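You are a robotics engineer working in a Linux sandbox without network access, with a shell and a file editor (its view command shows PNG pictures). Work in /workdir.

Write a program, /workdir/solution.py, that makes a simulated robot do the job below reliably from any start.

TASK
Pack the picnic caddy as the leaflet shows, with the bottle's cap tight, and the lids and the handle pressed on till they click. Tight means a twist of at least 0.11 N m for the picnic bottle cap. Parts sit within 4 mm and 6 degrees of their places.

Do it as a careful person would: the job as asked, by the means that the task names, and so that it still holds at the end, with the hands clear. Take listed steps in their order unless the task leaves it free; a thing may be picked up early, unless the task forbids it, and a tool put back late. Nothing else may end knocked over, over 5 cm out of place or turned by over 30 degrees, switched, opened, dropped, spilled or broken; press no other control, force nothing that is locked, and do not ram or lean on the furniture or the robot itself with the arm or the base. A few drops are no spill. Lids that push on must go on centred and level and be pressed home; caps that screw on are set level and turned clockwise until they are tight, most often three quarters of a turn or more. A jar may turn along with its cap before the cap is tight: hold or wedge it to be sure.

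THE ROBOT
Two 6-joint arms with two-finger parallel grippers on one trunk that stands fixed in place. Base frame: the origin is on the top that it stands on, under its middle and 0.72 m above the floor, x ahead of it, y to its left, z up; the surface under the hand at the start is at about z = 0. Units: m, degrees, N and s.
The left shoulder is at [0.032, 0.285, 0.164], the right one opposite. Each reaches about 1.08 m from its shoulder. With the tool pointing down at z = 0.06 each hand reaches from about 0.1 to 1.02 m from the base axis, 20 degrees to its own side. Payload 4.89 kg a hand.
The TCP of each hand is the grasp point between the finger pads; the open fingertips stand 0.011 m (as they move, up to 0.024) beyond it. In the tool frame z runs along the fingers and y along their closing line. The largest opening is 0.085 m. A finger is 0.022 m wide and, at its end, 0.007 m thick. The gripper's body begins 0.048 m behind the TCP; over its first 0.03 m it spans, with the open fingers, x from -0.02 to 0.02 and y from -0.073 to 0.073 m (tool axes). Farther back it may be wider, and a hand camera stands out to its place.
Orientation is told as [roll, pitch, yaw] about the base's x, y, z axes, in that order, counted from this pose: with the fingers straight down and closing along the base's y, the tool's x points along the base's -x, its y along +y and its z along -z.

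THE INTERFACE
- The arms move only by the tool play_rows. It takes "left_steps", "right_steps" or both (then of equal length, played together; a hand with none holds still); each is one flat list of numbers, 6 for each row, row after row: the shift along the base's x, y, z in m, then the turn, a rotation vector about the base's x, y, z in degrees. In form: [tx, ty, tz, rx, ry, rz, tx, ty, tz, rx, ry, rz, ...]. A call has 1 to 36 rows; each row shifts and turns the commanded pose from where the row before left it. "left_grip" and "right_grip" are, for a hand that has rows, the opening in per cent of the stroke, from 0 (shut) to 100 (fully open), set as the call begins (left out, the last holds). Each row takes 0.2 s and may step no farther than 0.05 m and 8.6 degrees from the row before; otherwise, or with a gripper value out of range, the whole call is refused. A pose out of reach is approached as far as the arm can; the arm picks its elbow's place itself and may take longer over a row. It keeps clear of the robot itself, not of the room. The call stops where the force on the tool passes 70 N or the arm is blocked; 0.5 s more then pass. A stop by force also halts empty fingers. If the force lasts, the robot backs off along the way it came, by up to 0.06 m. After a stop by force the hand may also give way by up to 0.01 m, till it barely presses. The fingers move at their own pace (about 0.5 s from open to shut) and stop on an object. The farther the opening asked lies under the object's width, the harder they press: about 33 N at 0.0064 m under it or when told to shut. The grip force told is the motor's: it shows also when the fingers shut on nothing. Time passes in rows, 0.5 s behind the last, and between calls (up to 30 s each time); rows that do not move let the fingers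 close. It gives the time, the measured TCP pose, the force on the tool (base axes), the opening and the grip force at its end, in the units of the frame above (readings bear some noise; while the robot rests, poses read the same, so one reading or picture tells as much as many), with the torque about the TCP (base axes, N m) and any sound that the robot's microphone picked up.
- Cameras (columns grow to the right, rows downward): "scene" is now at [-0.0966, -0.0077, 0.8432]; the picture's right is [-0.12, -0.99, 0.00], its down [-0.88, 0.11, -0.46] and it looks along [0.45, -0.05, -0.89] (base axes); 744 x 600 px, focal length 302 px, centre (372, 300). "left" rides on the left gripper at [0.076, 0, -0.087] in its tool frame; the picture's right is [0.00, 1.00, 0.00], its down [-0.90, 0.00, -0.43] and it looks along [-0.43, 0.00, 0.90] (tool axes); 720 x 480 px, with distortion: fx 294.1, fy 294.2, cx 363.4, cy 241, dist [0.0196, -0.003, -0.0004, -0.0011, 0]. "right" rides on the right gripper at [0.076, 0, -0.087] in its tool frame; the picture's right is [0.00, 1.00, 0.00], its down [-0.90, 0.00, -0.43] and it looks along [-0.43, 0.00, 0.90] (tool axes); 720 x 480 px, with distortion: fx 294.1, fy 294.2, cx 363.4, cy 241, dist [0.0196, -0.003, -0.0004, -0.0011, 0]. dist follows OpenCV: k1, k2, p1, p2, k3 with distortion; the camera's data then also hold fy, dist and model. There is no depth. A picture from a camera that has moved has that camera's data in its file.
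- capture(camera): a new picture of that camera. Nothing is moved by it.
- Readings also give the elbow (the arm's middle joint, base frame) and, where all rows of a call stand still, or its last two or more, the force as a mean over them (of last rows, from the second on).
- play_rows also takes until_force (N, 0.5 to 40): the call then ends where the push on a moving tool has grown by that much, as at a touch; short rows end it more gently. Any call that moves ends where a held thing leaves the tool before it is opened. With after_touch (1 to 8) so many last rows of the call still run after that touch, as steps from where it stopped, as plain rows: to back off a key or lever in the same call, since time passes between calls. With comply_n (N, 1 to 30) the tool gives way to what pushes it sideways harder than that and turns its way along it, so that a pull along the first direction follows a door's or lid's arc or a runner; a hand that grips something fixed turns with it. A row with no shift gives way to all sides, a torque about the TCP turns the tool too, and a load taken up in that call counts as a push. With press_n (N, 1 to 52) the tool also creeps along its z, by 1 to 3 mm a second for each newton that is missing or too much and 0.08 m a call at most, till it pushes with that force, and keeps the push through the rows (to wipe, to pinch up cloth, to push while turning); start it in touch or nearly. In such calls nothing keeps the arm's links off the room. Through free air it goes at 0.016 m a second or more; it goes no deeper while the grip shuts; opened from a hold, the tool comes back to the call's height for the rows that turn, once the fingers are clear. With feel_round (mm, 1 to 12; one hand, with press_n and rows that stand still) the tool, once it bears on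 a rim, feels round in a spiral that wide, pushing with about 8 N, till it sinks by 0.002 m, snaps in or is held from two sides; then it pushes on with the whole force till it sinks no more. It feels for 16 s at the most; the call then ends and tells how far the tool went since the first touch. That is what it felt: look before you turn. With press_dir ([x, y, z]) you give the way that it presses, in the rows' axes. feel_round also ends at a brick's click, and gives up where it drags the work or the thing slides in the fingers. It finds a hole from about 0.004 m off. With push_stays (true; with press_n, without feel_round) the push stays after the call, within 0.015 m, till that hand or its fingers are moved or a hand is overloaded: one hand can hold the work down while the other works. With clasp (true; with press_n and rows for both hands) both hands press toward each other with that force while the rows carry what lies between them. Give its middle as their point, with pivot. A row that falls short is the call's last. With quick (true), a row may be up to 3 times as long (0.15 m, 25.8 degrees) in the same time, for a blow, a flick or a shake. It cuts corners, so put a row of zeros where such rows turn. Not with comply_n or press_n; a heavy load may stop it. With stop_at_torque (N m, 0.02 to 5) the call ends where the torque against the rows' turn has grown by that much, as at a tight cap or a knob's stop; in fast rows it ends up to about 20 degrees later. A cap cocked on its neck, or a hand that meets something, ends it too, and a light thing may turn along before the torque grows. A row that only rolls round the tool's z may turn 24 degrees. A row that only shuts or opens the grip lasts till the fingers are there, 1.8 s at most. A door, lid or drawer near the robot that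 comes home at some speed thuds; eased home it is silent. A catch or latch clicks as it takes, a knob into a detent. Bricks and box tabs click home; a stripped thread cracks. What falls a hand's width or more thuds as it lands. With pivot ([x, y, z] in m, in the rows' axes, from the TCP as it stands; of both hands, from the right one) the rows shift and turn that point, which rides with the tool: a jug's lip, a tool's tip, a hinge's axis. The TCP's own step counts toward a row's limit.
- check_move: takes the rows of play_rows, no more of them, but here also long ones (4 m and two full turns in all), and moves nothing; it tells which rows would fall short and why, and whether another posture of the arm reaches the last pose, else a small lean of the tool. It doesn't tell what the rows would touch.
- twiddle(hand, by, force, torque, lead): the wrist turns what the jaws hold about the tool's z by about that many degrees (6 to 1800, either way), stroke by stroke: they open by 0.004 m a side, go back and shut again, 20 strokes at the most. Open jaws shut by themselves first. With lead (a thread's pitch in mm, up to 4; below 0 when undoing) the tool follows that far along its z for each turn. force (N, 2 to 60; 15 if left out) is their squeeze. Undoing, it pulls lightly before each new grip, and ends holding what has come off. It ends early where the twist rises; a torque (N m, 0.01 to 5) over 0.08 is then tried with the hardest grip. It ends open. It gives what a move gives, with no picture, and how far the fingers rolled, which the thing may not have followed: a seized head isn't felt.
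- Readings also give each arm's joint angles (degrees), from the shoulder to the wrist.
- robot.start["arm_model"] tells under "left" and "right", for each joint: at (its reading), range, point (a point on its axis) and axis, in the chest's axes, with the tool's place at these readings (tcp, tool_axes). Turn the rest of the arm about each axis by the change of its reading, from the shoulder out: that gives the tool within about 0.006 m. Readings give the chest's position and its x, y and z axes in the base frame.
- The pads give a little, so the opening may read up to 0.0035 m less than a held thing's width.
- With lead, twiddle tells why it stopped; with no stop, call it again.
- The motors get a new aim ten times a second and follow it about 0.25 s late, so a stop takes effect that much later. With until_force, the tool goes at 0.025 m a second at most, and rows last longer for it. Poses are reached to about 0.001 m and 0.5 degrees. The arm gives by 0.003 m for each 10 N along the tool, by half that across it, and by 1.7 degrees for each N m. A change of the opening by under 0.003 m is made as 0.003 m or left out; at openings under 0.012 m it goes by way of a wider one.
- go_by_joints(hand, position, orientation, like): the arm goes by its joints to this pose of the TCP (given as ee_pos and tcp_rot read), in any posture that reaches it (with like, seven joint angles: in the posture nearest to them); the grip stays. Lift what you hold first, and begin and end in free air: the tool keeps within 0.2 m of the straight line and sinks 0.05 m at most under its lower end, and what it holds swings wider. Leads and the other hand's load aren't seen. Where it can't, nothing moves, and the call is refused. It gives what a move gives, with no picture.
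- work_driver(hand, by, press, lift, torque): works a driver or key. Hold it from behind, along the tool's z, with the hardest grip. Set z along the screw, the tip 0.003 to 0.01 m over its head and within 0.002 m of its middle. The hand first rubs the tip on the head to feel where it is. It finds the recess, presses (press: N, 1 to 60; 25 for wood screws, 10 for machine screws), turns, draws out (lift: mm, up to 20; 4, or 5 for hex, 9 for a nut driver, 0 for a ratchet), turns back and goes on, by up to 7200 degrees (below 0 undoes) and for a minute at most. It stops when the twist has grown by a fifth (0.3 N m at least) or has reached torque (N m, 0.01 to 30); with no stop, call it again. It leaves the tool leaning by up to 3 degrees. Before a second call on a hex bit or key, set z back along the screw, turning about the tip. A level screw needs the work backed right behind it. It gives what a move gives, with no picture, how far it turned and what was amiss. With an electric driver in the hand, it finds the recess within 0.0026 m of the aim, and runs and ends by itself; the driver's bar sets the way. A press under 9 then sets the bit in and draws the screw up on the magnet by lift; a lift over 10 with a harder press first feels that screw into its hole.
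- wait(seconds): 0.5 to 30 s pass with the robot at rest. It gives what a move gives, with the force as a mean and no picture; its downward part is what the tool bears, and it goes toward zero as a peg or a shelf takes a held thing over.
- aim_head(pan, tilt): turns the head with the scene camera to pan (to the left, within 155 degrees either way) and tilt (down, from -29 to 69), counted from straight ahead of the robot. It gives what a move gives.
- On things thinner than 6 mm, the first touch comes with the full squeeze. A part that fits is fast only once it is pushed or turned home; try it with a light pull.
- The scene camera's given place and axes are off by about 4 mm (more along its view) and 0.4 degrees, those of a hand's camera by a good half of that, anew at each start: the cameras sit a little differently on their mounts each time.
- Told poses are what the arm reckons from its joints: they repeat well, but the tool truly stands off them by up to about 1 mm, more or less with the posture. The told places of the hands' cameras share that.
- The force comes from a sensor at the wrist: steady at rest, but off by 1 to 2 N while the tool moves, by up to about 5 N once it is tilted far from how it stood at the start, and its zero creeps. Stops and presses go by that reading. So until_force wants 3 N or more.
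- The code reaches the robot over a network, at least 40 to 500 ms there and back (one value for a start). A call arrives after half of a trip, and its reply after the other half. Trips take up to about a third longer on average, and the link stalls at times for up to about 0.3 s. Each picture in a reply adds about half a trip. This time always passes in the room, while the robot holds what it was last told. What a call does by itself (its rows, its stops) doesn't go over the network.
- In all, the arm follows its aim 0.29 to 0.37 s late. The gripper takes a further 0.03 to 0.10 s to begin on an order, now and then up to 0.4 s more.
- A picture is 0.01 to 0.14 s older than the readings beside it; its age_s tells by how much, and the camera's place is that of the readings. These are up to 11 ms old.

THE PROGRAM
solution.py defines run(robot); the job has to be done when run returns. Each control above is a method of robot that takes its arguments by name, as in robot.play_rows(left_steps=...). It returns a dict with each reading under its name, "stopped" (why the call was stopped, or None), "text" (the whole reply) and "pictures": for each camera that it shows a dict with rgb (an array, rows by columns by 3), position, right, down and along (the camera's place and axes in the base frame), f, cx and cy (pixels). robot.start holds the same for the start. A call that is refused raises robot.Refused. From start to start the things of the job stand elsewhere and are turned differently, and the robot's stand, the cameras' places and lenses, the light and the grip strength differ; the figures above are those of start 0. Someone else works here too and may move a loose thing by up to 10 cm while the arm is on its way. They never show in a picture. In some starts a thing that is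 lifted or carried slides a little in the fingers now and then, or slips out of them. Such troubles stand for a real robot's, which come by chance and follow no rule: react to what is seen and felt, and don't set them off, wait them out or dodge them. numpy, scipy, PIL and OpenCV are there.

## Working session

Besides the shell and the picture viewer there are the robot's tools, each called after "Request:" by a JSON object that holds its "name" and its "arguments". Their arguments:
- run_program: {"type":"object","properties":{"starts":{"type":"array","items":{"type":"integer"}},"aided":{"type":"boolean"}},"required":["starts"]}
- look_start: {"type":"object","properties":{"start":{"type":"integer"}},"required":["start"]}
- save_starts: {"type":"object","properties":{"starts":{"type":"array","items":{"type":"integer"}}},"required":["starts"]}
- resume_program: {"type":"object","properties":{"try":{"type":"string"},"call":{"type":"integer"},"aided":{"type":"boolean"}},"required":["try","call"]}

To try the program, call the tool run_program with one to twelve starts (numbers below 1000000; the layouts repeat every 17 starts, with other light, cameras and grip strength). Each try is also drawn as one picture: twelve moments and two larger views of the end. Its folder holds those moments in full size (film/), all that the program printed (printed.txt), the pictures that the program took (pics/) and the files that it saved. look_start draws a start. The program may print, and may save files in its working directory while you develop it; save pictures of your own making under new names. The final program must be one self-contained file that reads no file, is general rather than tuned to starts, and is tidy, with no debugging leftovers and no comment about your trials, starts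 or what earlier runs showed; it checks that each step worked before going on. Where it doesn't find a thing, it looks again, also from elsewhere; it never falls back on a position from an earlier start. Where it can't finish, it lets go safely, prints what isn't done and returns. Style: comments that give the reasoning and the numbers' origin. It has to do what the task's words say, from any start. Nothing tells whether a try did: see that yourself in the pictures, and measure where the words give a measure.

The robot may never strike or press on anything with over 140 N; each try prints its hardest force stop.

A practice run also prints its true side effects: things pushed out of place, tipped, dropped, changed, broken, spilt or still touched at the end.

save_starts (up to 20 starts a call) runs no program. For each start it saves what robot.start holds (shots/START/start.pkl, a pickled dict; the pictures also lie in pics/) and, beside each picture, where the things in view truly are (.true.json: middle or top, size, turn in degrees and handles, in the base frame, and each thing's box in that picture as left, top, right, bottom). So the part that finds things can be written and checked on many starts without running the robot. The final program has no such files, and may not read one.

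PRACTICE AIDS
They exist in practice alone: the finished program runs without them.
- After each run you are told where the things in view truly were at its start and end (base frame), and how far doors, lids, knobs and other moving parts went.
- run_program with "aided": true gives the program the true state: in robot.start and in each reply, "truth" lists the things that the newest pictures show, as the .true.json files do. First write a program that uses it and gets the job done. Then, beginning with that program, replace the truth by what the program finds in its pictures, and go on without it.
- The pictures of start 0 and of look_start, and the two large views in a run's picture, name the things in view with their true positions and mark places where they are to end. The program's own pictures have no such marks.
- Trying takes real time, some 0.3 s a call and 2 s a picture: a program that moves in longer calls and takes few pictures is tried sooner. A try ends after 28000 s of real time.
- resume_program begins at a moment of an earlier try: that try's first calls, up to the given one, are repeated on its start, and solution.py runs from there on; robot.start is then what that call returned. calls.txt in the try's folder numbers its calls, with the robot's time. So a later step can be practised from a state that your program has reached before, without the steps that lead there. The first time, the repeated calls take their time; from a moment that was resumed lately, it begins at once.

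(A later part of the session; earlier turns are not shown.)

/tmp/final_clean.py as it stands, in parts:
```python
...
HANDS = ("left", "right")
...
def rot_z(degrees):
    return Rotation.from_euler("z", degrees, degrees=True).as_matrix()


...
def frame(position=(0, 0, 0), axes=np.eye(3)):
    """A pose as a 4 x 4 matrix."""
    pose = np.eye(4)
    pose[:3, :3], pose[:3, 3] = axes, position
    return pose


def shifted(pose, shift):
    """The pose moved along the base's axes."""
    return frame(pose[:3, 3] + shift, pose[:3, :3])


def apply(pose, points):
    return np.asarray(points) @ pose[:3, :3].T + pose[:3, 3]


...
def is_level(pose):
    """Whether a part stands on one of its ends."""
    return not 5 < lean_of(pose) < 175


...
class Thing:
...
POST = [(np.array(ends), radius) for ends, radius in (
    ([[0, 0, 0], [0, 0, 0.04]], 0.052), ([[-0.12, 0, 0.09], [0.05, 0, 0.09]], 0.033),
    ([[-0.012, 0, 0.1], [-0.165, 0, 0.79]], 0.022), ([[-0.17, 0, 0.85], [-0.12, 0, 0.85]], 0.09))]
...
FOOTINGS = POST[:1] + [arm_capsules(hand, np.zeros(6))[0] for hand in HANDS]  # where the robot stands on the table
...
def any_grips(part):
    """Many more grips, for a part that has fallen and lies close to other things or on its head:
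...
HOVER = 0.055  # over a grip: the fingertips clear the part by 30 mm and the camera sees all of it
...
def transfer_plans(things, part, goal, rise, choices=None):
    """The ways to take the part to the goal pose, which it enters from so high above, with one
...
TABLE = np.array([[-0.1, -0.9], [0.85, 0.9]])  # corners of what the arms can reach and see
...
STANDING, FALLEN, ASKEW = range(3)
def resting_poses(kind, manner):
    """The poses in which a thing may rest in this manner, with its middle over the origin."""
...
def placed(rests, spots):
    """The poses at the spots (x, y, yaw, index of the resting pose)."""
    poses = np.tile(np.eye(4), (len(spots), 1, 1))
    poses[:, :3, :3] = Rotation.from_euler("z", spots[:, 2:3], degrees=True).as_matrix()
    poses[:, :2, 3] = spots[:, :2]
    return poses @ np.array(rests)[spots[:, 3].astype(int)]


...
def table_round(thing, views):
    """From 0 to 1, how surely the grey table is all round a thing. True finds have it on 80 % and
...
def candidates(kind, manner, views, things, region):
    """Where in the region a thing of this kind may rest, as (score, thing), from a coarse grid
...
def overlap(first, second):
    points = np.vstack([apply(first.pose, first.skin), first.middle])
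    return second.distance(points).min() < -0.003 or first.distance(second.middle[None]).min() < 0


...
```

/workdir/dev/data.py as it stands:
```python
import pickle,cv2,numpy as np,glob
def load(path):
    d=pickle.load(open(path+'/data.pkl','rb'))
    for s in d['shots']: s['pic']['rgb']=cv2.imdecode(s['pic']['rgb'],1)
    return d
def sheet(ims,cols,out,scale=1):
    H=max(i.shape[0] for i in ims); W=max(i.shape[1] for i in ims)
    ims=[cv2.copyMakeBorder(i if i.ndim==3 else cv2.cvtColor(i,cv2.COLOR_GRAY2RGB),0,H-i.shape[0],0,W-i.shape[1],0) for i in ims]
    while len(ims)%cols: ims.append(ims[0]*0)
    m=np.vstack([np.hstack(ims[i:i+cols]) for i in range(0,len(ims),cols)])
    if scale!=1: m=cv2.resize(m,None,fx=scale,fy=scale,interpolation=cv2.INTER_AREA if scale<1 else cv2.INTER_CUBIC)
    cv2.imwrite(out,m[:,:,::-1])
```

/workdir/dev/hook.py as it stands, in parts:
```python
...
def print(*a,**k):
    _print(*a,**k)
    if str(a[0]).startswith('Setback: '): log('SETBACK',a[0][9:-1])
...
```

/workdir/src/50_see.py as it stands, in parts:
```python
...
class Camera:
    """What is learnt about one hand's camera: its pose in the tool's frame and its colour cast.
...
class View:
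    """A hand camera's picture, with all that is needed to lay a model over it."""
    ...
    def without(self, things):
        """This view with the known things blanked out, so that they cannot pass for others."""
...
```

```bash
cd /workdir && cat src/50_see.py; cat runs/042_start219/pics/376_right.json | cut -c1-900
```

```text
# ======================================================================================
# Pictures
# ======================================================================================
class Camera:
    """What is learnt about one hand's camera: its pose in the tool's frame and its colour cast.
    The place told with a picture is only a first guess: against the told tool it wanders by
    over a millimetre as the wrist rolls, which a camera that is screwed on cannot do."""

    def __init__(self, picture, tool):
        axes = np.stack([picture["right"], picture["down"], picture["along"]], 1)
        self.seat = np.linalg.inv(tool) @ frame(picture["position"], Rotation.from_matrix(axes).as_matrix())
        self.greys = []

    def balanced(self, rgb):
        """The picture scaled so that the grey table reads 1 in every channel."""
        sample = rgb[::6, ::6].reshape(-1, 3) + 1.0
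        grey = sample[(sample.min(1) > 45) & (sample.max(1) < 1.35 * sample.min(1))]
        level = np.median(grey if len(grey) > 200 else sample, axis=0)
        if len(grey) > 200 or not self.greys:
            self.greys.append(level / level.mean())
        return (rgb / (np.median(self.greys, axis=0) * level.mean())).astype(np.float32)


# Colours as ranges of log(red / green) and log(green / blue), wide enough for shade and gloss.
COLOURS = {"green": ((-0.7, -0.04), (0.16, 2.5)), "orange": ((0.34, 2.5), (0.1, 2.5)),
           "yellow": ((0.05, 0.42), (0.45, 2.5)), "cream": ((0.0, 0.24), (0.045, 0.3)),
           "olive": ((-0.5, 0.02), (0.14, 2.5)),
           "steel": ((-0.09, 0.07), (-0.1, 0.06)), "paper": ((-0.03, 0.14), (-0.04, 0.14))}
COLOUR_OF = {"caddy": "orange", "handle": "orange", "spoon": "yellow", "cap": "cream", "beaker": "cream",
             "leaflet": "paper", "fork": "olive", **dict.fromkeys(("table",) + TUBS, "steel"),
             **dict.fromkeys(("bottle", "gift box") + LIDS, "green")}
PALE = ("cap", "beaker") + TUBS  # their colours are also the room's
FAR = 0.75  # farther from the camera, a lid's wall is under 5 pixels high


def square(reach):
    """The pixels within so many of the middle one."""
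    return np.ones((2 * reach + 1,) * 2)


def colour_mask(rgb, colour):
    """Where a balanced picture shows this colour, in whatever light."""
    ratios = -np.diff(np.log(cv2.GaussianBlur(rgb, (0, 0), 1.0) + 0.04), axis=2)  # the offset calms dark grain

    def plain(name):
        return cv2.inRange(ratios, *np.array(COLOURS[name]).T)

    mask = plain(colour)
    if colour == "cream":  # under a lamp it bleaches, and is then 1.3 to 1.9 times as bright as the table
        mask |= plain("paper") * (rgb.mean(2) > 1.3)
    if colour == "olive":  # next to the caddy it is lit orange, and reads as a dark yellow
        mask |= plain("yellow") * (rgb.mean(2) < 0.8) & cv2.dilate(plain("orange"), square(10))
    return mask


class View:
    """A hand camera's picture, with all that is needed to lay a model over it."""

    def __init__(self, camera, picture, tool, opening, capsules):
        self.camera, self.lens, self.tool = camera, picture, tool
        self.rgb = camera.balanced(picture["rgb"])
        self.size = np.array(self.rgb.shape[1::-1])
        self.cache = {}
        self.free_depth = self.paint_robot(opening, capsules)

    @property
    def pose(self):
        return self.tool @ self.camera.seat

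    def project(self, points, pose=None):
        """Pixels and depths of points in the base frame (OpenCV's lens model)."""
        pose = self.pose if pose is None else pose
        x, y, depth = np.moveaxis((points - pose[:3, 3]) @ pose[:3, :3], -1, 0)
        x, y = x / np.maximum(depth, 0.01), y / np.maximum(depth, 0.01)
        k1, k2, p1, p2, _ = self.lens["dist"]
        r2 = np.minimum(x * x + y * y, 3.0)  # far outside the picture the polynomial would fold back
        scale = 1 + r2 * (k1 + k2 * r2)
        column = self.lens["f"] * (x * scale + 2 * p1 * x * y + p2 * (r2 + 2 * x * x)) + self.lens["cx"]
        row = self.lens["fy"] * (y * scale + 2 * p2 * x * y + p1 * (r2 + 2 * y * y)) + self.lens["cy"]
        return np.stack([column, row], -1), depth

    def paint_robot(self, opening, capsules):
        """For each pixel, how far the camera sees before the robot itself is in the way."""
        free = np.full(self.rgb.shape[:2], 9.0, np.float32)
        balls = [(*self.project(middle), radius) for ends, radius in capsules
                 for middle in np.linspace(*ends, int(np.linalg.norm(ends[1] - ends[0]) / 0.03) + 2)]
        for pixel, depth, radius in sorted(balls, key=lambda ball: -ball[1]):
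            if depth > 0.1 and abs(pixel).max() < 1500:
                cv2.circle(free, pixel.astype(int), int(1.1 * self.lens["f"] * radius / depth), depth, -1)
        pads, rest = gripper_boxes(opening)
        for box in pads + rest[:2] + [((-0.02, 0.02), (-0.075, 0.075), (-0.06, -0.048))]:
            corners = apply(self.tool, list(itertools.product(*box)))
            hull = cv2.convexHull(self.project(corners)[0].astype(np.int32))
            cv2.fillConvexPoly(free, hull, 0)
            cv2.polylines(free, [hull], True, 0, 7)  # a few pixels for what the boxes are off by
        free[:4], free[-4:], free[:, :4], free[:, -4:] = 0, 0, 0, 0
        return free

    def without(self, things):
        """This view with the known things blanked out, so that they cannot pass for others."""
        view = copy.copy(self)
        view.free_depth = self.free_depth.copy()
        for thing in things:
            for solid in thing.shape if thing.kind in COLOUR_OF else ():
                pixels, depths = self.project(apply(thing.pose, solid.skin()))
                if (depths > 0.03).any():
                    hull = cv2.convexHull(pixels[depths > 0.03].astype(np.int32))
                    cv2.fillConvexPoly(view.free_depth, hull, 0)
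                    cv2.polylines(view.free_depth, [hull], True, 0, 5)
        return view

    def at(self, image, pixels):
        column, row = np.moveaxis(np.clip(pixels + 0.5, 0, self.size - 1).astype(int), -1, 0)
        return image[row, column]

    def shows(self, pixels, depths):
        return (depths > 0.03) & (depths < self.at(self.free_depth, pixels))

    def coloured(self, kind, pixels, spread=0):
        """Whether the picture has this kind of thing's colour within spread of the pixels, from 0 to 1."""
        colour = COLOUR_OF[kind]
        if colour not in self.cache:
            self.cache[colour] = cv2.GaussianBlur(colour_mask(self.rgb, colour), (0, 0), 1.0)
        return self.at(cv2.dilate(self.cache[colour], square(spread)), pixels) / 255

    def edges(self, pixels, blur):
        """The edges' direction within about blur of the pixels, as the cosine and sine of twice the
        normal's angle. Their length saturates, so that a faint rim counts like a bold one."""
        if blur not in self.cache:
            smooth = cv2.GaussianBlur(self.rgb, (0, 0), 0.7)
            across, down = (cv2.Sobel(smooth, -1, *order, scale=1 / 8) for order in ((1, 0), (0, 1)))
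            xx, yy, xy = (cv2.GaussianBlur((a * b).mean(2), (0, 0), blur)
                          for a, b in ((across, across), (down, down), (across, down)))
            grain = 3 * np.median(xx + yy) + 1e-4
            self.cache[blur] = (127 * np.dstack([xx - yy, 2 * xy]) / (xx + yy + grain)[..., None]).astype(np.int8)
        return self.at(self.cache[blur], pixels) / 127


def place_camera_by_fingers(views):
    """A first measure, good to about 1 mm, of where the camera of these views sits on its hand:
    the open fingers are all that stays dark in every one of them."""
    view = views[0]
    brightest = cv2.GaussianBlur(np.max([each.rgb.mean(2) for each in views], axis=0), (0, 0), 1.0)
    dark = np.argwhere(brightest < 0.6)[:, ::-1]  # the fingers read 0.3 and the table 1
    corners = apply(view.tool, [[0.011, -0.041, 0.0055], [0.011, 0.041, 0.0055]])  # the pads' rounded ones
    expected, found = view.project(corners)[0], []
    for pixel, inward in zip(expected, (1, -1)):
        near = dark[np.linalg.norm(dark - pixel, axis=1) < 30]
        if len(near) == 0:
            return
        reach = near @ [inward, -1]
        found.append(near[reach >= reach.max() - 2].mean(0))
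    slopes = [(view.project(corners, view.pose @ frame(MM * axis))[0] - expected).ravel() for axis in np.eye(3)]
    shift = np.linalg.lstsq(np.transpose(slopes), (found - expected).ravel(), rcond=None)[0]
    if np.linalg.norm(shift) < 12:  # mm; more than that is no fault of the mount
        view.camera.seat = view.camera.seat @ frame(MM * shift)


# ======================================================================================
# Laying a thing's outline over the pictures
# ======================================================================================
def ring_edge(middle, radius, cap, count, hollow=False):
    """Rows (point, tangent, the normals of the two faces that meet) along a round edge."""
    angles = 2 * np.pi * (np.arange(count) + 0.5) / count
    out = np.stack([np.cos(angles), np.sin(angles), 0 * angles], 1)
    return np.stack([middle + radius * out, np.cross(UP, out), cap + 0 * out, -out if hollow else out], 1)


def straight_edge(start, end, first, second):
    """The same along a straight edge; its corners are left out."""
    length = np.linalg.norm(end - start)
    count = int(np.clip(length / 0.005, min(length / 0.0015, 3), 14))
    points = start + (end - start) * (np.arange(count)[:, None] + 0.7) / (count + 0.4)
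    return np.stack([points, *(unit(v) + 0 * points for v in (end - start, first, second))], 1)


def square_edges(solid, middle=(0, 0, 0), hollow=False):
    """The edges of a square solid: up its corners and round its two ends. Of a hole, its mouth."""
    signs = np.array([[1, 1], [-1, 1], [-1, -1], [1, -1]])
    corners = middle + solid.offset + np.array([np.c_[signs * (x, y), np.full(4, z)]
                                                for x, y, z in zip(solid.half_x, solid.half_y, solid.z)])
    following = np.roll(corners, -1, axis=1)
    faces = np.cross(following[:-1] - corners[:-1], corners[1:] - corners[:-1]) * (-1 if hollow else 1)
    edges = [straight_edge(corners[-1, i], following[-1, i], UP, faces[-1, i]) for i in range(4)]
    if not hollow:
        edges += [straight_edge(corners[0, i], following[0, i], -UP, faces[0, i]) for i in range(4)]
        edges += [straight_edge(corners[level, i], corners[level + 1, i], faces[level, i - 1], faces[level, i])
                  for level in range(len(faces)) for i in range(4)]
    return edges


# Inner radii of the open rims: without them a fit takes a rim's inner edge for its outer one.
RIM_INSIDE = {"beaker": 0.0243, "bottle": 0.0132, "small tub": 0.0199, "medium tub": 0.0229, "large tub": 0.0259}


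@functools.cache
def sharp_edges(kind):
    edges = []
    for solid in SHAPES[kind]:
        if solid.is_round:
            edges += [ring_edge(solid.z[0] * UP, solid.half_x[0], -UP, 20)]
            if solid is SHAPES[kind][-1]:
                edges += [ring_edge(solid.z[-1] * UP, solid.half_x[-1], UP, 48)]
        elif isinstance(solid, Solid):
            edges += square_edges(solid)
    if kind in RIM_INSIDE:
        edges += [ring_edge(SHAPES[kind][-1].z[-1] * UP, RIM_INSIDE[kind], UP, 32, hollow=True)]
    if kind == "caddy":
        for x, y, radius in WELLS.values():
            edges += [ring_edge([x * MM, y * MM, CADDY_TOP], radius * MM, UP, 32, hollow=True)]
        for x, y, half_x, half_y in SLOTS.values():
            edges += square_edges(block(half_x, half_y, -1, 0), [x * MM, y * MM, CADDY_TOP], hollow=True)
    return np.concatenate(edges)


def outline(kind, eyes, step=1):
    """A thing's edges as seen from eyes (N x 3, in its own frame): points, tangents, directions
    into the thing (N x S x 3 each) and whether each faces the eye."""
    point, tangent, first, second = sharp_edges(kind)[::step].transpose(1, 0, 2)
    sight = eyes[:, None] - point
    faces = np.array([(sight * first).sum(-1), (sight * second).sum(-1)]) > 0
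    # The edges of a flat part lie too close together to be told apart, but for its contour.
    facing = faces[0] ^ faces[1] if kind in FLAT else faces[0] | faces[1]
    pieces = [(point + 0 * sight, tangent + 0 * sight, -first - second + 0 * sight, facing)]
    for solid in SHAPES[kind]:  # round sides have their edges where the line of sight grazes them
        if isinstance(solid, Loop):
            line, tangent = (np.tile(values[::step], (2, 1)) for values in (solid.line, solid.tangents))
            across = np.cross(tangent, unit(eyes[:, None] - line)) * np.repeat([1, -1], len(line) // 2)[:, None]
            out = unit(across)
            pieces.append((line + solid.radius * out, tangent + 0 * out, -out, np.linalg.norm(across, axis=-1) > 0.3))
        elif solid.is_round:
            count = max(int(np.ptp(solid.z) / 0.007 / step), 1)
            z = np.tile(solid.z[0] + np.ptp(solid.z) * (np.arange(count) + 0.5) / count, 2)
            radius = np.interp(z, solid.z, solid.half_x)
            slope = (np.interp(z + 1e-5, solid.z, solid.half_x) - radius) / 1e-5
            cosine = (radius + slope * (eyes[:, 2:] - z)) / np.maximum(np.hypot(eyes[:, :1], eyes[:, 1:2]), 1e-6)
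            angle = np.arctan2(eyes[:, 1:2], eyes[:, :1]) + np.repeat([1, -1], count) * np.arccos(cosine.clip(-1, 1))
            out = np.stack([np.cos(angle), np.sin(angle), 0 * angle], -1)
            pieces.append((radius[:, None] * out + z[:, None] * UP, slope[:, None] * out + UP, -out, abs(cosine) < 0.9))
    return [np.concatenate(part, axis=1) for part in zip(*pieces)]


def drawn(view, kind, poses, step=1):
    """The outline of a thing at each of the poses in a view: its points in the thing's frame,
    their pixels, the outward normals in the picture and whether each can show."""
    eyes = ((view.pose[:3, 3] - poses[:, :3, 3])[:, None] @ poses[:, :3, :3])[:, 0]
    points, tangents, inward, facing = outline(kind, eyes, step)
    pixels, depths = view.project(carried(poses, points))
    along = unit(view.project(carried(poses, points + 1e-4 * tangents))[0] - pixels)
    # Seen from the eye, the thing lies on this side of its edge.
    side = np.sign((np.cross(points - eyes[:, None], tangents) * inward).sum(-1))
    normals = side[..., None] * np.stack([along[..., 1], -along[..., 0]], -1)
    return points, pixels, normals, facing & view.shows(pixels, depths)


def rough_scores(kind, poses, views, blur, step):
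    """For many poses, the share of the outline that has an edge nearby and the colour within."""
    hits, counts = np.zeros(len(poses)), np.zeros(len(poses))
    for view in views:
        pixels, depths = view.project(carried(poses, [[0, 0, SHAPES[kind][-1].z[-1] / 2]])[:, 0])
        framed = np.flatnonzero((depths > 0.05) & (depths < FAR) & (abs(pixels / view.size - 0.5) < 0.6).all(1))
        for batch in np.array_split(framed, len(framed) // 500 + 1):
            _, pixels, normals, seen = drawn(view, kind, poses[batch], step)
            x, y = np.moveaxis(normals, -1, 0)
            edge = view.edges(pixels, blur)
            match = (edge[..., 0] * (x * x - y * y) + edge[..., 1] * 2 * x * y).clip(-0.3, 1)
            hits[batch] += (seen * match * view.coloured(kind, pixels - blur * normals, blur)).sum(1)
            counts[batch] += seen.sum(1)
    return hits / (counts + 40 / step)  # the added count keeps a glimpse from scoring high


def hidden(points, eye, things):
    """Whether the line of sight to each point passes through one of the things."""
    reach = np.r_[0.003, 0.006, np.arange(0.01, 0.1, 0.005), np.arange(0.1, 0.4, 0.01)]
    sight = eye - points
    rays = points[:, None] + np.minimum(reach, np.linalg.norm(sight, axis=1)[:, None])[..., None] * unit(sight)[:, None]
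    return np.any([(thing.distance(rays, 0.0) < -0.0006).any(1) for thing in things], axis=0)


def find_edges(view, kind, pixels, normals, reach):
    """Looks along each normal, up to reach pixels, for an edge with the thing's colour within.
    Gives how far out it lies and how sure it is (0 to 1)."""
    offsets = np.arange(-reach - 1, reach + 1.1, 0.5)
    line = pixels[:, None] + offsets[:, None] * normals[:, None]
    beside = normals[:, None, ::-1] * [1, -1]
    profile = np.mean([cv2.remap(view.rgb, (line + side * beside).astype(np.float32), None, cv2.INTER_CUBIC)
                       for side in (-1, 0, 1)], axis=0)
    slope = np.sqrt(((profile[:, 2:] - profile[:, :-2]) ** 2).mean(2))
    before, here, after = slope[:, :-2], slope[:, 1:-1], slope[:, 2:]
    offsets = offsets[2:-2]
    colour, beyond = (view.coloured(kind, line[:, 2:-2] + side * normals[:, None]) for side in (-1.5, 1.5))
    if kind in FLAT:  # its other side is within reach too; there the colour lies beyond the edge
        colour = colour * (colour >= beyond)
    # A step of 5 % of the table's brightness in one pixel stands well clear of the grain.
    sure = (here >= before) & (here > after)
    sure = sure * here ** 2 / (here ** 2 + 0.035 ** 2) * np.minimum(0.15 + 1.5 * colour, 1)
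    best = (sure * here ** 0.3 * np.exp(-0.5 * (offsets / reach) ** 2)).argmax(1)
    before, here, after, sure = (values[np.arange(len(best)), best] for values in (before, here, after, sure))
    return offsets[best] + 0.25 * ((after - before) / np.maximum(2 * here - before - after, 1e-9)).clip(-1, 1), sure


def nudge(change):
    """A small change of pose from shifts in mm and turns in degrees."""
    return frame(change[:3] * MM, Rotation.from_rotvec(change[3:], degrees=True).as_matrix())


SEAT_DOUBT = np.array([2.5, 2.5, 2.5, 0.3, 0.3, 0.3])  # mm and degrees, as the task tells


def fit(thing, views, things, doubt, reaches=(4, 2, 1.5), basis=None, calibrate=False):
    """The pose, near the thing's own, at which its outline lies best on the edges in the views.
    Doubt tells how far it may be off (mm, degrees) along and about the axes of the basis, its own
    by default. With calibrate, the seat of the views' camera is fitted too. Also gives the share
    of the visible outline that then lies on an edge, and the number of visible points."""
    basis = thing.pose if basis is None else basis
    within = np.linalg.inv(basis) @ thing.pose
    doubt = np.r_[doubt, SEAT_DOUBT * calibrate]
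    free = np.flatnonzero(doubt)
    change = np.zeros(12)
    others = [other for other in things if other is not thing]

    def pose_of(change):
        return basis @ nudge(change[:6]) @ within

    def misses(change):
        pose, seat = pose_of(change), nudge(change[6:])
        return np.concatenate([((view.project(apply(pose, points), view.pose @ seat)[0] - found) * normals).sum(1)
                               for view, points, normals, found, _ in matches])

    for reach in reaches:
        pose, matches = pose_of(change), []
        for view in views:
            points, _, normals, seen = (part[0] for part in drawn(view, thing.kind, pose[None]))
            if seen.sum() >= 4:
                seen[seen] = ~hidden(apply(pose, points[seen]), view.pose[:3, 3], others + [Thing(thing.kind, pose)])
            if seen.sum() >= 4:
                pixels = view.project(apply(pose, points[seen]), view.pose @ nudge(change[6:]))[0]
                offsets, sure = find_edges(view, thing.kind, pixels, normals[seen], reach)
                matches.append((view, points[seen], normals[seen], pixels + offsets[:, None] * normals[seen], sure))
        if not matches:
            return thing.pose, 0.0, 0
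        sure = np.concatenate([match[-1] for match in matches])
        miss = misses(change)
        slopes = np.stack([(misses(change + 0.01 * np.eye(12)[i]) - miss) / 0.01 for i in free], 1)
        step = np.zeros(len(free))
        for scale in np.geomspace(reach, reach / 4, 5):  # stray edges lose their weight by and by
            weights = sure / (1 + ((miss + slopes @ step) / scale) ** 2) ** 2
            prior = doubt[free] ** -2.0
            step = -np.linalg.solve(slopes.T * weights @ slopes + np.diag(prior),
                                    slopes.T * weights @ miss + prior * change[free])
        change[free] += step
    share = (sure * np.exp(-0.5 * (misses(change) / 0.8) ** 2)).mean()
    if calibrate:
        views[0].camera.seat = views[0].camera.seat @ nudge(change[6:])
    return pose_of(change), share, len(sure)
{"position": [0.3988, -0.2715, 0.387], "right": [-0.0408, 0.9992, 0.0005], "down": [0.9009, 0.0366, 0.4325], "along": [0.4321, 0.0181, -0.9017], "f": 294.1, "cx": 363.4, "cy": 241.0, "fy": 294.2, "dist": [0.0196, -0.003, -0.0004, -0.0011, 0], "model": "radial", "age_s": 0.039}
```

```bash
cd /workdir && cat dev/lib.py | head -40; sed -n 66,200p src/40_plan.py
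```

```text
import sys,glob,time; sys.path.insert(0,'/workdir/dev')
for _f in sorted(glob.glob('/workdir/src/*.py')): exec(compile(open(_f).read(),_f,'exec'))
from data import *
from layouts import RUNS,KIND,truth
import pickle
np.set_printoptions(precision=3,suppress=True,linewidth=170)
def true_things(T):
    out=[]
    for t in T:
        k={'box':'gift box'}.get(t['kind'],t['kind']); c=np.array(t['centre'])
        R=rot_z(t['yaw'])
        if t['tilt']>45: R=rot_z(t['yaw']-90)@rot_y(90)
        th=Thing(k,frame(c,R)); th.pose=frame(c-R[:,2]*th.height/2,R); out.append(th)
        if k in FLAT: out.append(Thing('rack',frame(c*[1,1,0],R)))
    return out
_a=np.radians(25.5); MOUNT=frame([0.0757,0,-0.087],np.array([[0,1,0],[-np.cos(_a),0,-np.sin(_a)],[-np.sin(_a),0,np.cos(_a)]]).T)
_Camera=Camera
class Camera(_Camera):
    def __init__(s): s.seat=MOUNT.copy(); s.greys=[]
    leans, length = (45, 68, 90, 112, 135), part.height / MM
    if part.kind == "handle":  # to the fingers its stem is a wedge, 40 mm wide at the collar and 28 at the loop
        return [grip for width, height in ((38, 52), (35, 82), (32, 112), (30, 135))
                for grip in edge_grips(width, height, leans, 5)]
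    if not part.is_round:
        return [grip for height in (10, 33, 56) for grip in edge_grips(12, height, leans, 0.8)]
    width = 2 * part.shape[-1].half_x.max() / MM
    stations = {"bottle": [(56, 15), (56, 45), (56, 75), (56, 104), (32, 160)], "beaker": [(47, 8), (54, 38), (54, 60)]}
    stations = stations.get(part.kind, [(width, height) for height in (-3.5, length / 2, length + 3.5)])
    grips = [Grip(width, height, 8, lean, ALL_ROUND, room=10) for width, height in stations
             for lean, _, _ in both_ways(leans) if 0 < height < length or (height > 0) == (abs(lean) < 90)]
    if length < 75:
        grips += [Grip(length, length / 2, 8, lean, ALL_ROUND, room=10, twist=90) for lean in (90, -90)]
    return grips


HOVER = 0.055  # over a grip: the fingertips clear the part by 30 mm and the camera sees all of it


class Plan:
    """One hand's tool poses at the part and at its goal, and the paths that lead there."""

    def __init__(self, part, hand, grip, pick, place, cost):
        self.part, self.hand, self.grip, self.pick, self.place, self.cost = part, hand, grip, pick, place, cost
        self.park = self.approach = self.onward = None  # filled in by find_paths

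    def is_like(self, other):
        """Whether both bring the same hand from nearly the same side."""
        return self.hand == other.hand and abs(self.pick - other.pick)[:3, :3].max() < 0.4


def pose_strain(hand, things, capsules, poses, stages):
    """The worst strain of each tool pose over stages of (height above it, opening)."""
    # The hand comes and goes straight from above: it has to point down, with its closing line within
    # 21 degrees of level. Plumb is best, and the camera sees more when its side sinks than when it rises.
    camera_side, closing, pointing = poses[:, 2, :3].T
    leaning = np.degrees(np.arccos(np.clip(-pointing, -1, 1))) / np.where(camera_side < 0, 50, 36)
    worst = np.where((pointing < -0.45) & (abs(closing) < 0.36), 0.0, np.inf)
    for rise, opening in stages:
        live = np.flatnonzero(np.isfinite(worst))
        if len(live) == 0:
            break
        joints, reachable = solve_joints(hand, [shifted(pose, rise * UP) for pose in poses[live]])
        worst[live[~reachable]] = np.inf
        if reachable.any():
            strain = Sweep(hand, things, capsules, opening).strain(joints[reachable])
            # Spare range on every joint leaves room for the corrections that a close look asks for.
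            spare = np.minimum(joints - JOINT_LOW, JOINT_HIGH - joints)[reachable].min(1)
            worst[live[reachable]] = np.maximum(worst[live[reachable]], strain + np.maximum(1 - spare / 12, 0))
    return worst + leaning


def foot_is_hidden(part, tool, things):
    """Whether the camera of a hand that holds a flat part cannot see the edges of its foot."""
    stem = part.shape[0]
    edges = np.array([[1, 0, 0], [-1, 0, 0]]) * stem.half_x[0]
    return hidden(apply(part.pose, edges), apply(tool, CAMERA_PLACE), things + [part]).all()


def transfer_plans(things, part, goal, rise, choices=None):
    """The ways to take the part to the goal pose, which it enters from so high above, with one
    of the choices of grip."""
    others = [thing for thing in things if thing is not part]
    plans = []
    for hand, grip in itertools.product(HANDS, choices or GRIPS[part.kind]):
        tools = np.array([grip.tool(spin) for spin in grip.spins])
        picks, places = part.pose @ tools, goal @ tools
        fixed = POST + arm_capsules(OTHER[hand], np.zeros(6))[:1]  # of the other arm, just its column
        pick_strain = pose_strain(hand, others, fixed, picks, [(0, grip.approach), (0, grip.width), (HOVER, STROKE)])
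        if np.isinf(pick_strain).all():
            continue
        place_strain = pose_strain(hand, others, fixed, places, [(0, grip.release), (rise, grip.width)])
        if part.is_round:  # its turn about its own axis is free, so each end takes its best
            pairs = itertools.product(spread_best(pick_strain), spread_best(place_strain))
        else:  # the slots leave half a millimetre, so the foot has to be steered by sight
            pairs = zip(range(len(tools)), range(len(tools)))
            waiting = Thing(part.kind, shifted(goal, rise * UP))
            place_strain += [1.5 * foot_is_hidden(waiting, waiting.pose @ tool, others) for tool in tools]
        for i, j in pairs:
            # A short reach makes for a stiff and true arm, and leaves the other one in peace.
            reach = sum(np.linalg.norm(pose[:2, 3] - (ARM_BASE * MIRROR[hand])[:2]) for pose in (picks[i], places[j]))
            cost = pick_strain[i] + place_strain[j] + grip.cost + reach
            plans.append(Plan(part, hand, grip, picks[i], places[j], cost))
    return [plan for plan in plans if np.isfinite(plan.cost)]


def smoothed(strain):
    """The strain of each spin with a little of its neighbours', which favours the middle of a free range."""
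    return strain + 0.1 * sum(np.roll(np.minimum(strain, 4), step) for step in (-2, -1, 1, 2))


def spread_best(strain):
    """The best of 36 spins, and the best that is at least 60 degrees from it."""
    score = smoothed(strain)
    first = score.argmin()
    far = abs(wrap(10.0 * (np.arange(len(score)) - first))) >= 60
    return first, np.where(far, score, np.inf).argmin()


PARK_REACH, PARK_HEIGHT = 0.2, 0.7  # an idle hand waits folded up, above the other arm's wrist
DETOURS = [posture(turn, reach, height) for reach, height in ((0.4, 0.45), (0.25, 0.6)) for turn in (0, 40, -40)]


def find_paths(plan, things, joints, rise):
    """Fills in the path that takes the other arm out of the way, the one to the hover over the
    part and the one from the part to its goal. Tells whether there are such paths."""
    part, hand, idle, grip = plan.part, plan.hand, OTHER[plan.hand], plan.grip
    others = [thing for thing in things if thing is not part]
    stops = [shifted(plan.pick, HOVER * UP), plan.pick, shifted(plan.place, rise * UP), plan.place]
    stops = solve_joints(hand, stops)[0]
    load = apply(np.linalg.inv(plan.pick) @ part.pose, part.skin)
    turn, roll = joints[idle][[0, 5]]
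    parks = [posture(to, PARK_REACH, PARK_HEIGHT, roll) for to in np.r_[turn, np.arange(-110, 50, 15)]]
    costs = [Sweep(hand, [], arm_capsules(idle, park), grip.approach).strain(stops).max()
             + Sweep(idle, things, POST).strain([park])[0] + abs(park[0] - turn) / 400
             + max(park[0] + 20, 0) / 100 for park in parks]  # turned outward it is least in the way
    for index in np.argsort(costs)[:4]:
        if np.isinf(costs[index]):
            break
        capsules = POST + arm_capsules(idle, parks[index])
        plan.park = Sweep(idle, things, POST + arm_capsules(hand, joints[hand])).route(joints[idle], parks[index])
        if plan.park is None:
            continue
        plan.approach = Sweep(hand, things, capsules).route(joints[hand], stops[0], DETOURS)
        if plan.approach is None:
            continue
        carry = Sweep(hand, others, capsules, grip.width, load).route(stops[0], stops[2], DETOURS)
        if carry is not None:
            plan.onward = np.vstack([stops[1], carry, stops[3]])
            return True
    return False
```

```bash
cd /workdir && cat > dev/t_wall.py <<'E'
from vis import *
import json
def view_of(run,n,cams,opening=0.045):
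    f=glob.glob(f'/workdir/runs/{run}/pics/{n}_*.png')[0]; h=f[:-4].split('_')[-1]
    j=json.load(open(f[:-4]+'.json')); j['rgb']=cv2.imread(f)[...,::-1].copy()
    cam=frame(j['position'],Rotation.from_matrix(np.stack([j['right'],j['down'],j['along']],1)).as_matrix())
    v=View(cams[h],j,cam@np.linalg.inv(MOUNT),opening,POST); v.n=n; v.hand=h; return v
def T(kind,x,y,z0,yaw): return Thing(kind,frame([x,y,z0],rot_z(yaw)))
caddy=T('caddy',0.289,-0.136,0,130)
things=[caddy,T('small tub',.374,-.168,.006,0),T('large tub',.328,.285,0,0),T('bottle',.311,-.222,.006,0),T('cap',.311,-.222,.154,0),T('beaker',.207,-.099,.006,0),T('beaker',.207,-.099,.043,0),
 T('fork',.264,-.185,.006,130),T('spoon',.237,-.151,.006,130),T('small lid',.243,.208,0,0),T('medium lid',.177,.095,0,0),T('large lid',.234,.442,0,0),T('handle',.42,-.4,.005,-90),T('leaflet',.685,.234,0,-89),T('gift box',.71,-.55,0,-86),T('rack',.42,-.4,0,-90),T('rack',.282,-.406,0,-90),T('rack',.278,-.354,0,-90)]
points=np.vstack([apply(t.pose,t.skin) for t in things]+[e for e,_ in FOOTINGS]); print('max x',points[:,0].max())
wall=Thing('wall',frame([points[:,0].max()+0.02,0,0]))
if __name__=='__main__':
    cams={h:Camera() for h in HANDS}
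    names=sorted(os.path.basename(f)[:3] for f in glob.glob('/workdir/runs/042_start219/pics/*.png'))
    for label,sel in (('first',[n for n in names if 373<=int(n)<=379]),('second',[n for n in names if 394<=int(n)<=413]),('all',[n for n in names if int(n)>=394])):
        V=[view_of('042_start219',n,cams) for n in sel]
        for w in ([wall],[]):
            t0=time.time(); C=candidates('medium tub',FALLEN,[v.without(things) for v in V],things+w,TABLE)
            print(label,len(V),'wall' if w else 'none',f'{time.time()-t0:.0f}s',[(round(s,2),(t.middle*1000).round().tolist(),round(table_round(t,V),2),overlap(t,wall)) for s,t in sorted(C,key=lambda c:-c[0])[:3]])
    best=max(C,key=lambda c:c[0])[1]; print(best.pose); pickle.dump(best.pose,open('/tmp/wallpose.pkl','wb'))
E
sed -i 's/^import json/import json,os/' dev/t_wall.py; cd dev && OMP_NUM_THREADS=1 timeout 550 python t_wall.py
```

```text
max x 0.8035125034901007
first 3 wall 7s [(np.float64(0.43), [275.0, -435.0, 24.0], np.float64(0.92), np.False_), (np.float64(0.19), [383.0, -60.0, 24.0], np.float64(0.65), np.False_), (np.float64(0.02), [470.0, -488.0, 24.0], np.float64(1.0), np.False_)]
first 3 none 6s [(np.float64(0.43), [275.0, -435.0, 24.0], np.float64(0.92), np.False_), (np.float64(0.19), [383.0, -60.0, 24.0], np.float64(0.65), np.False_), (np.float64(0.02), [470.0, -488.0, 24.0], np.float64(1.0), np.False_)]
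second 7 wall 26s [(np.float64(0.43), [-71.0, -499.0, 24.0], np.float64(1.0), np.False_), (np.float64(0.34), [-19.0, -543.0, 24.0], np.float64(1.0), np.False_), (np.float64(0.25), [-36.0, -486.0, 24.0], np.float64(1.0), np.False_)]
second 7 none 26s [(np.float64(0.43), [-71.0, -499.0, 24.0], np.float64(1.0), np.False_), (np.float64(0.34), [-19.0, -543.0, 24.0], np.float64(1.0), np.False_), (np.float64(0.25), [-36.0, -486.0, 24.0], np.float64(1.0), np.False_)]
all 43 wall 175s [(np.float64(0.38), [-51.0, -311.0, 24.0], np.float64(1.0), np.False_), (np.float64(0.37), [795.0, -265.0, 24.0], np.float64(1.0), np.True_), (np.float64(0.13), [702.0, -708.0, 24.0], np.float64(0.0), np.False_)]
all 43 none 182s [(np.float64(0.39), [794.0, -265.0, 24.0], np.float64(1.0), np.True_), (np.float64(0.38), [-51.0, -311.0, 24.0], np.float64(1.0), np.False_), (np.float64(0.13), [702.0, -708.0, 24.0], np.float64(0.0), np.False_)]
[[ 0.428  0.     0.904  0.767]
 [-0.904  0.     0.428 -0.278]
 [-0.    -1.     0.     0.024]
 [ 0.     0.     0.     1.   ]]
```

```bash
cd /workdir && cat > dev/t_wall2.py <<'E'
from t_wall import *
import types
pose=pickle.load(open('/tmp/wallpose.pkl','rb'))
def trial(kind,y,yaw,wx=0.826):
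    rest=[r for r in resting_poses(kind,FALLEN) if not is_level(r)][0]
    part=Thing(kind,placed([rest],np.array([[0,y,yaw,0]]))[0])
    part.pose=shifted(part.pose,[wx-apply(part.pose,part.skin)[:,0].max(),0,0])
    w=Thing('wall',frame([wx+0.01,0,0]))
    others=things+[w]
    if any(overlap(part,t) for t in things): return None
    a=transfer_plans(others,part,part.pose,HOVER)
    b=transfer_plans(others,part,part.pose,HOVER,any_grips(part))
    return len(a),len(b),sorted({(p.hand[0],p.grip.lean,p.grip.twist) for p in a+b})[:5]
for kind in ('medium tub','beaker'):
  for y in (-0.265,-0.1):
    for yaw in (0,25,45,65,90,115,180): print(kind,y,yaw,trial(kind,y,yaw))
E
cd dev && OMP_NUM_THREADS=1 timeout 550 python t_wall2.py; cat ../src/30_room.py
```

```text
max x 0.8035125034901007
medium tub -0.265 0 (0, 9, [('l', -135, 0), ('l', 112, 0), ('l', 135, 0), ('r', 90, 0), ('r', 112, 0)])
medium tub -0.265 25 (0, 9, [('l', -112, 0), ('l', 112, 0), ('r', -135, 0), ('r', -112, 0), ('r', 90, 0)])
medium tub -0.265 45 (0, 1, [('r', 90, 0)])
medium tub -0.265 65 (0, 2, [('r', -90, 90), ('r', 90, 90)])
medium tub -0.265 90 (0, 2, [('l', -90, 90), ('l', 90, 90)])
medium tub -0.265 115 (0, 0, [])
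medium tub -0.265 180 (6, 8, [('l', -68, 0), ('l', -60, 0), ('l', -45, 0), ('l', 32, 0), ('l', 45, 0)])
medium tub -0.1 0 (0, 7, [('r', -135, 0), ('r', 90, 0), ('r', 112, 0), ('r', 135, 0)])
medium tub -0.1 25 (0, 12, [('l', -135, 0), ('l', 135, 0), ('r', -135, 0), ('r', -112, 0), ('r', 90, 0)])
medium tub -0.1 45 (0, 7, [('l', -135, 0), ('l', 135, 0), ('r', -135, 0), ('r', -112, 0), ('r', 90, 0)])
medium tub -0.1 65 (0, 2, [('r', -90, 90), ('r', 90, 90)])
medium tub -0.1 90 (0, 2, [('r', -90, 90), ('r', 90, 90)])
medium tub -0.1 115 (0, 2, [('r', -90, 90), ('r', 90, 90)])
medium tub -0.1 180 (4, 6, [('r', -68, 0), ('r', -60, 0), ('r', -45, 0), ('r', 45, 0), ('r', 60, 0)])
beaker -0.265 0 (0, 8, [('l', -135, 0), ('l', -112, 0), ('l', 112, 0), ('r', 90, 0), ('r', 112, 0)])
beaker -0.265 25 (0, 11, [('l', -135, 0), ('l', -112, 0), ('l', 112, 0), ('r', -112, 0), ('r', 90, 0)])
beaker -0.265 45 (0, 3, [('r', -112, 0), ('r', -90, 90), ('r', 112, 0)])
beaker -0.265 65 (0, 3, [('l', 90, 90), ('r', -90, 90), ('r', 90, 90)])
beaker -0.265 90 (0, 1, [('l', -90, 90)])
beaker -0.265 115 (0, 1, [('r', -90, 90)])
beaker -0.265 180 (7, 9, [('l', -60, 0), ('l', -45, 0), ('l', -32, 0), ('l', 32, 0), ('l', 45, 0)])
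beaker -0.1 0 (0, 6, [('r', -135, 0), ('r', -112, 0), ('r', 90, 0), ('r', 112, 0)])
beaker -0.1 25 (0, 9, [('l', -135, 0), ('l', 112, 0), ('r', -135, 0), ('r', -112, 0), ('r', 90, 0)])
beaker -0.1 45 (0, 9, [('l', -135, 0), ('r', -135, 0), ('r', -112, 0), ('r', -90, 0), ('r', 90, 0)])
beaker -0.1 65 (0, 2, [('r', -90, 90), ('r', 90, 90)])
beaker -0.1 90 (0, 2, [('r', -90, 90), ('r', 90, 90)])
beaker -0.1 115 (0, 1, [('r', 90, 90)])
beaker -0.1 180 (5, 6, [('r', -68, 0), ('r', -60, 0), ('r', -45, 0), ('r', -32, 0), ('r', 32, 0)])


# ======================================================================================
# Clearance and paths
# ======================================================================================
def box_points(x, y, z):
    """Points on the surface of a box (ranges in m), at most 14 mm apart."""
    axes = [np.linspace(low, high, int((high - low) / 0.014) + 2) for low, high in (x, y, z)]
    grid = np.stack(np.meshgrid(*axes), -1).reshape(-1, 3)
    return grid[((grid == grid.min(0)) | (grid == grid.max(0))).any(1)]


def gripper_boxes(opening):
    """The gripper as boxes in the tool's frame: those of the two pads, then all the others.
    The task's figures are completed by pictures of one hand taken with the other."""
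    face, tip = opening / 2, tip_reach(opening)
    span = 0.063 + 0.012 * opening / STROKE

    def both_sides(x, y, z):
        return [(x, y, z), (x, (-y[1], -y[0]), z)]

    pads = (both_sides((-0.011, 0.011), (face, face + 0.007), (tip - 0.006, tip))
            + both_sides((-0.011, 0.011), (face, face + 0.013), (tip - 0.038, tip - 0.006)))
    rest = both_sides((-0.02, 0.02), (face, face + 0.033), (tip - 0.062, tip - 0.038))  # knuckles
    rest += [((-0.02, 0.02), (-span, span), (-0.09, tip - 0.062)),  # links and palm
             ((0.065, 0.105), (-0.021, 0.021), (-0.117, -0.078)),  # camera
             ((-0.058, -0.03), (-0.017, 0.017), (-0.122, -0.082))]  # box across from the camera
    return pads, rest


@functools.lru_cache(maxsize=64)
def gripper_points(opening):
    return [np.vstack([box_points(*box) for box in boxes]) for boxes in gripper_boxes(opening)]


def along_links(links):
    """Middles and radii of balls that fill an arm's links, from the shoulder on."""
    counts = {1: 5, 2: 10, 3: 5, 4: 11, 5: 5, 6: 4, 7: 6}  # enough for a ball every 40 to 50 mm
    index = np.repeat(list(counts), list(counts.values()))
    share = np.concatenate([np.linspace(0, 1, n) for n in counts.values()])[:, None]
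    return links[:, index, 0] * (1 - share) + links[:, index, 1] * share, LINK_RADII[index], index


def capsule_distance(points, ends, radius):
    """Distance of points (N x P x 3) from a capsule, or from one capsule for each N."""
    start, axis = ends[..., None, 0, :], ends[..., None, 1, :] - ends[..., None, 0, :]
    offset = points - start
    share = np.clip((offset * axis).sum(-1) / (axis * axis).sum(-1), 0, 1)
    return np.linalg.norm(offset - share[..., None] * axis, axis=-1) - radius


# The robot's own head post as capsules: foot, bracket, pole and head.
POST = [(np.array(ends), radius) for ends, radius in (
    ([[0, 0, 0], [0, 0, 0.04]], 0.052), ([[-0.12, 0, 0.09], [0.05, 0, 0.09]], 0.033),
    ([[-0.012, 0, 0.1], [-0.165, 0, 0.79]], 0.022), ([[-0.17, 0, 0.85], [-0.12, 0, 0.85]], 0.09))]


def arm_capsules(hand, joints):
    """An idle arm as capsules; fat ones stand for its gripper and camera."""
    poses, links = arm_chain(hand, joints)
    gripper = [([[0, -0.045, -0.06], [0, 0.045, -0.06]], 0.04), ([[0, -0.04, 0], [0, 0.04, 0]], 0.025),
               ([[-0.04, 0, -0.1], [0.085, 0, -0.1]], 0.033)]
    return list(zip(links[0], LINK_RADII)) + [(apply(poses[0], ends), radius) for ends, radius in gripper]


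FOOTINGS = POST[:1] + [arm_capsules(hand, np.zeros(6))[0] for hand in HANDS]  # where the robot stands on the table


def carried(poses, points):
    """Points of the tool's frame in the base frame, for each of the poses."""
    return points @ poses[:, :3, :3].transpose(0, 2, 1) + poses[:, None, :3, 3]


class Sweep:
    """Judges postures of one arm: with this opening and load, among these things and capsules."""

    # What the models may be off by: the pads are known best, the arms' housings worst.
    HAND_DOUBT, ARM_DOUBT, ROBOT_DOUBT = 0.003, 0.008, 0.012
    AMPLE = 0.025  # more room than this earns nothing
    CRUISE = 0.09  # hands and loads cross over the tallest tub, in case someone has moved it

    def __init__(self, hand, things, capsules, opening=STROKE, load=None):
        self.hand, self.things, self.capsules, self.load = hand, things, capsules, load
        self.pads, self.body = gripper_points(round(opening, 3))

    def slack(self, joints):
        """Spare room (N x 5) of the pads, the rest of the hand, the arm and the load among the
        things, and of all these against the robot itself."""
        poses, links = arm_chain(self.hand, joints)
        balls, radii, index = along_links(links)
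        pads, body = carried(poses, self.pads), carried(poses, self.body)
        load = pads if self.load is None else carried(poses, self.load)
        groups = [(pads, 0.0), (body, self.HAND_DOUBT), (balls, radii + self.ARM_DOUBT), (load, 0.0)]
        slack = np.full((len(poses), 5), self.AMPLE)
        for column, (points, size) in enumerate(groups):
            for thing in self.things:
                gaps = thing.distance(points, np.max(size) + self.AMPLE) - size
                slack[:, column] = np.minimum(slack[:, column], gaps.min(1))
        for column in (1, 2):
            points, size = groups[column]
            slack[:, column] = np.minimum(slack[:, column], (points[..., 2] - size).min(1))
        # Pads and loads work right at the table, so for them it only counts once they are in it.
        for column in (0, 3):
            lowest = groups[column][0][..., 2].min(1)
            slack[:, column] = np.where(lowest < 0.0015, lowest - 0.0015, slack[:, column])
        hand = np.concatenate([pads[:, ::3], body[:, ::2], load[:, ::5]], 1)
        points = np.concatenate([hand, balls], 1)
        sizes = np.r_[np.zeros(hand.shape[1]), radii]
        gaps = [(capsule_distance(points, *capsule) - sizes).min(1) for capsule in self.capsules]
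        outer = np.r_[np.ones(hand.shape[1], bool), index >= 6]  # what can meet the arm's own links
        for link in range(3):
            gaps.append((capsule_distance(points[:, outer], links[:, link], LINK_RADII[link]) - sizes[outer]).min(1))
        gaps.append(capsule_distance(hand, links[:, 4], LINK_RADII[4]).min(1))
        slack[:, 4] = np.minimum(np.min(gaps, 0) - self.ROBOT_DOUBT, self.AMPLE)
        return slack

    def strain(self, joints):
        """For each posture 0 with ample room, growing as it shrinks, infinite with none."""
        slack = self.slack(joints)
        return np.where(slack.min(1) > 0, ((1 - slack / self.AMPLE) ** 2).sum(1), np.inf)

    def route(self, start, goal, vias=()):
        """A path of joint angles from start to goal, or None: straight up, across by the joints
        and straight down. Low ones are preferred, since a load then has least to fall."""
        ends = arm_chain(self.hand, [start, goal])[0]
        hanging = np.vstack([self.pads, self.body] + ([] if self.load is None else [self.load]))
        lowest = self.CRUISE + (ends[:, 2, 3] - carried(ends, hanging)[..., 2].min(1)).max()
        least = np.minimum(self.slack([start, goal]).min(0), 0) - 0.001  # it may begin in a tight spot
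        for via in [()] + [(joints,) for joints in vias]:
            best, best_cost = None, np.inf
            for height in max(lowest, ends[:, 2, 3].min()) + np.arange(0, 0.42, 0.05):
                (up, up_ok), (down, down_ok) = (solve_joints(self.hand, upright_line(end, height)) for end in ends)
                if not (up_ok[1:].all() and down_ok[1:].all()):
                    break
                up[0], down[0] = start, goal
                path = fine_path(self.hand, np.vstack([up, *via, down[::-1]]))
                cost = len(path) / 100
                if cost > best_cost:
                    break
                slack = self.slack(path)
                cost += ((1 - slack / self.AMPLE) ** 2).sum() / 20
                if cost < best_cost and (slack > least).all():
                    best, best_cost = path, cost
            if best is not None:
                return best
        return None


def upright_line(pose, height):
    """Poses from this one straight up to that height."""
    rise = max(height - pose[2, 3], 0.0)
    return np.array([shifted(pose, step * UP) for step in np.linspace(0, rise, int(np.ceil(rise / 0.03)) + 1)])


def fine_path(hand, corners):
    """Joint angles along straight lines between the corners, so close together that the tool
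    and the wrist step by about 15 mm or 5 degrees at most."""
    poses, links = arm_chain(hand, corners)
    path = [corners[0]]
    for i, (start, end) in enumerate(itertools.pairwise(corners)):
        swing = np.radians(abs(end - start)[0]) * np.linalg.norm(links[i:i + 2, 7, 0] - links[0, 0, 1], axis=1).max()
        shift = np.linalg.norm(poses[i + 1, :3, 3] - poses[i, :3, 3])
        count = int(np.ceil(max(max(swing, shift) / 0.015, abs(end - start).max() / 5, 1)))
        path.extend(np.linspace(start, end, count + 1)[1:])


def posture(hand_turn, reach, height, roll=0.0):
    """Joint angles with the first and the last joint as given and the tool pointing down, so far
    out from the arm's base and so high."""
    offset = SHOULDER_OUT - ELBOW_BACK + WRIST_OUT
    joints = solve_joints("right", frame([ARM_BASE[0] + reach, ARM_BASE[1] + offset, height], TOOL_DOWN))[0][0]
    joints[0], joints[5] = hand_turn, roll
    return joints
```

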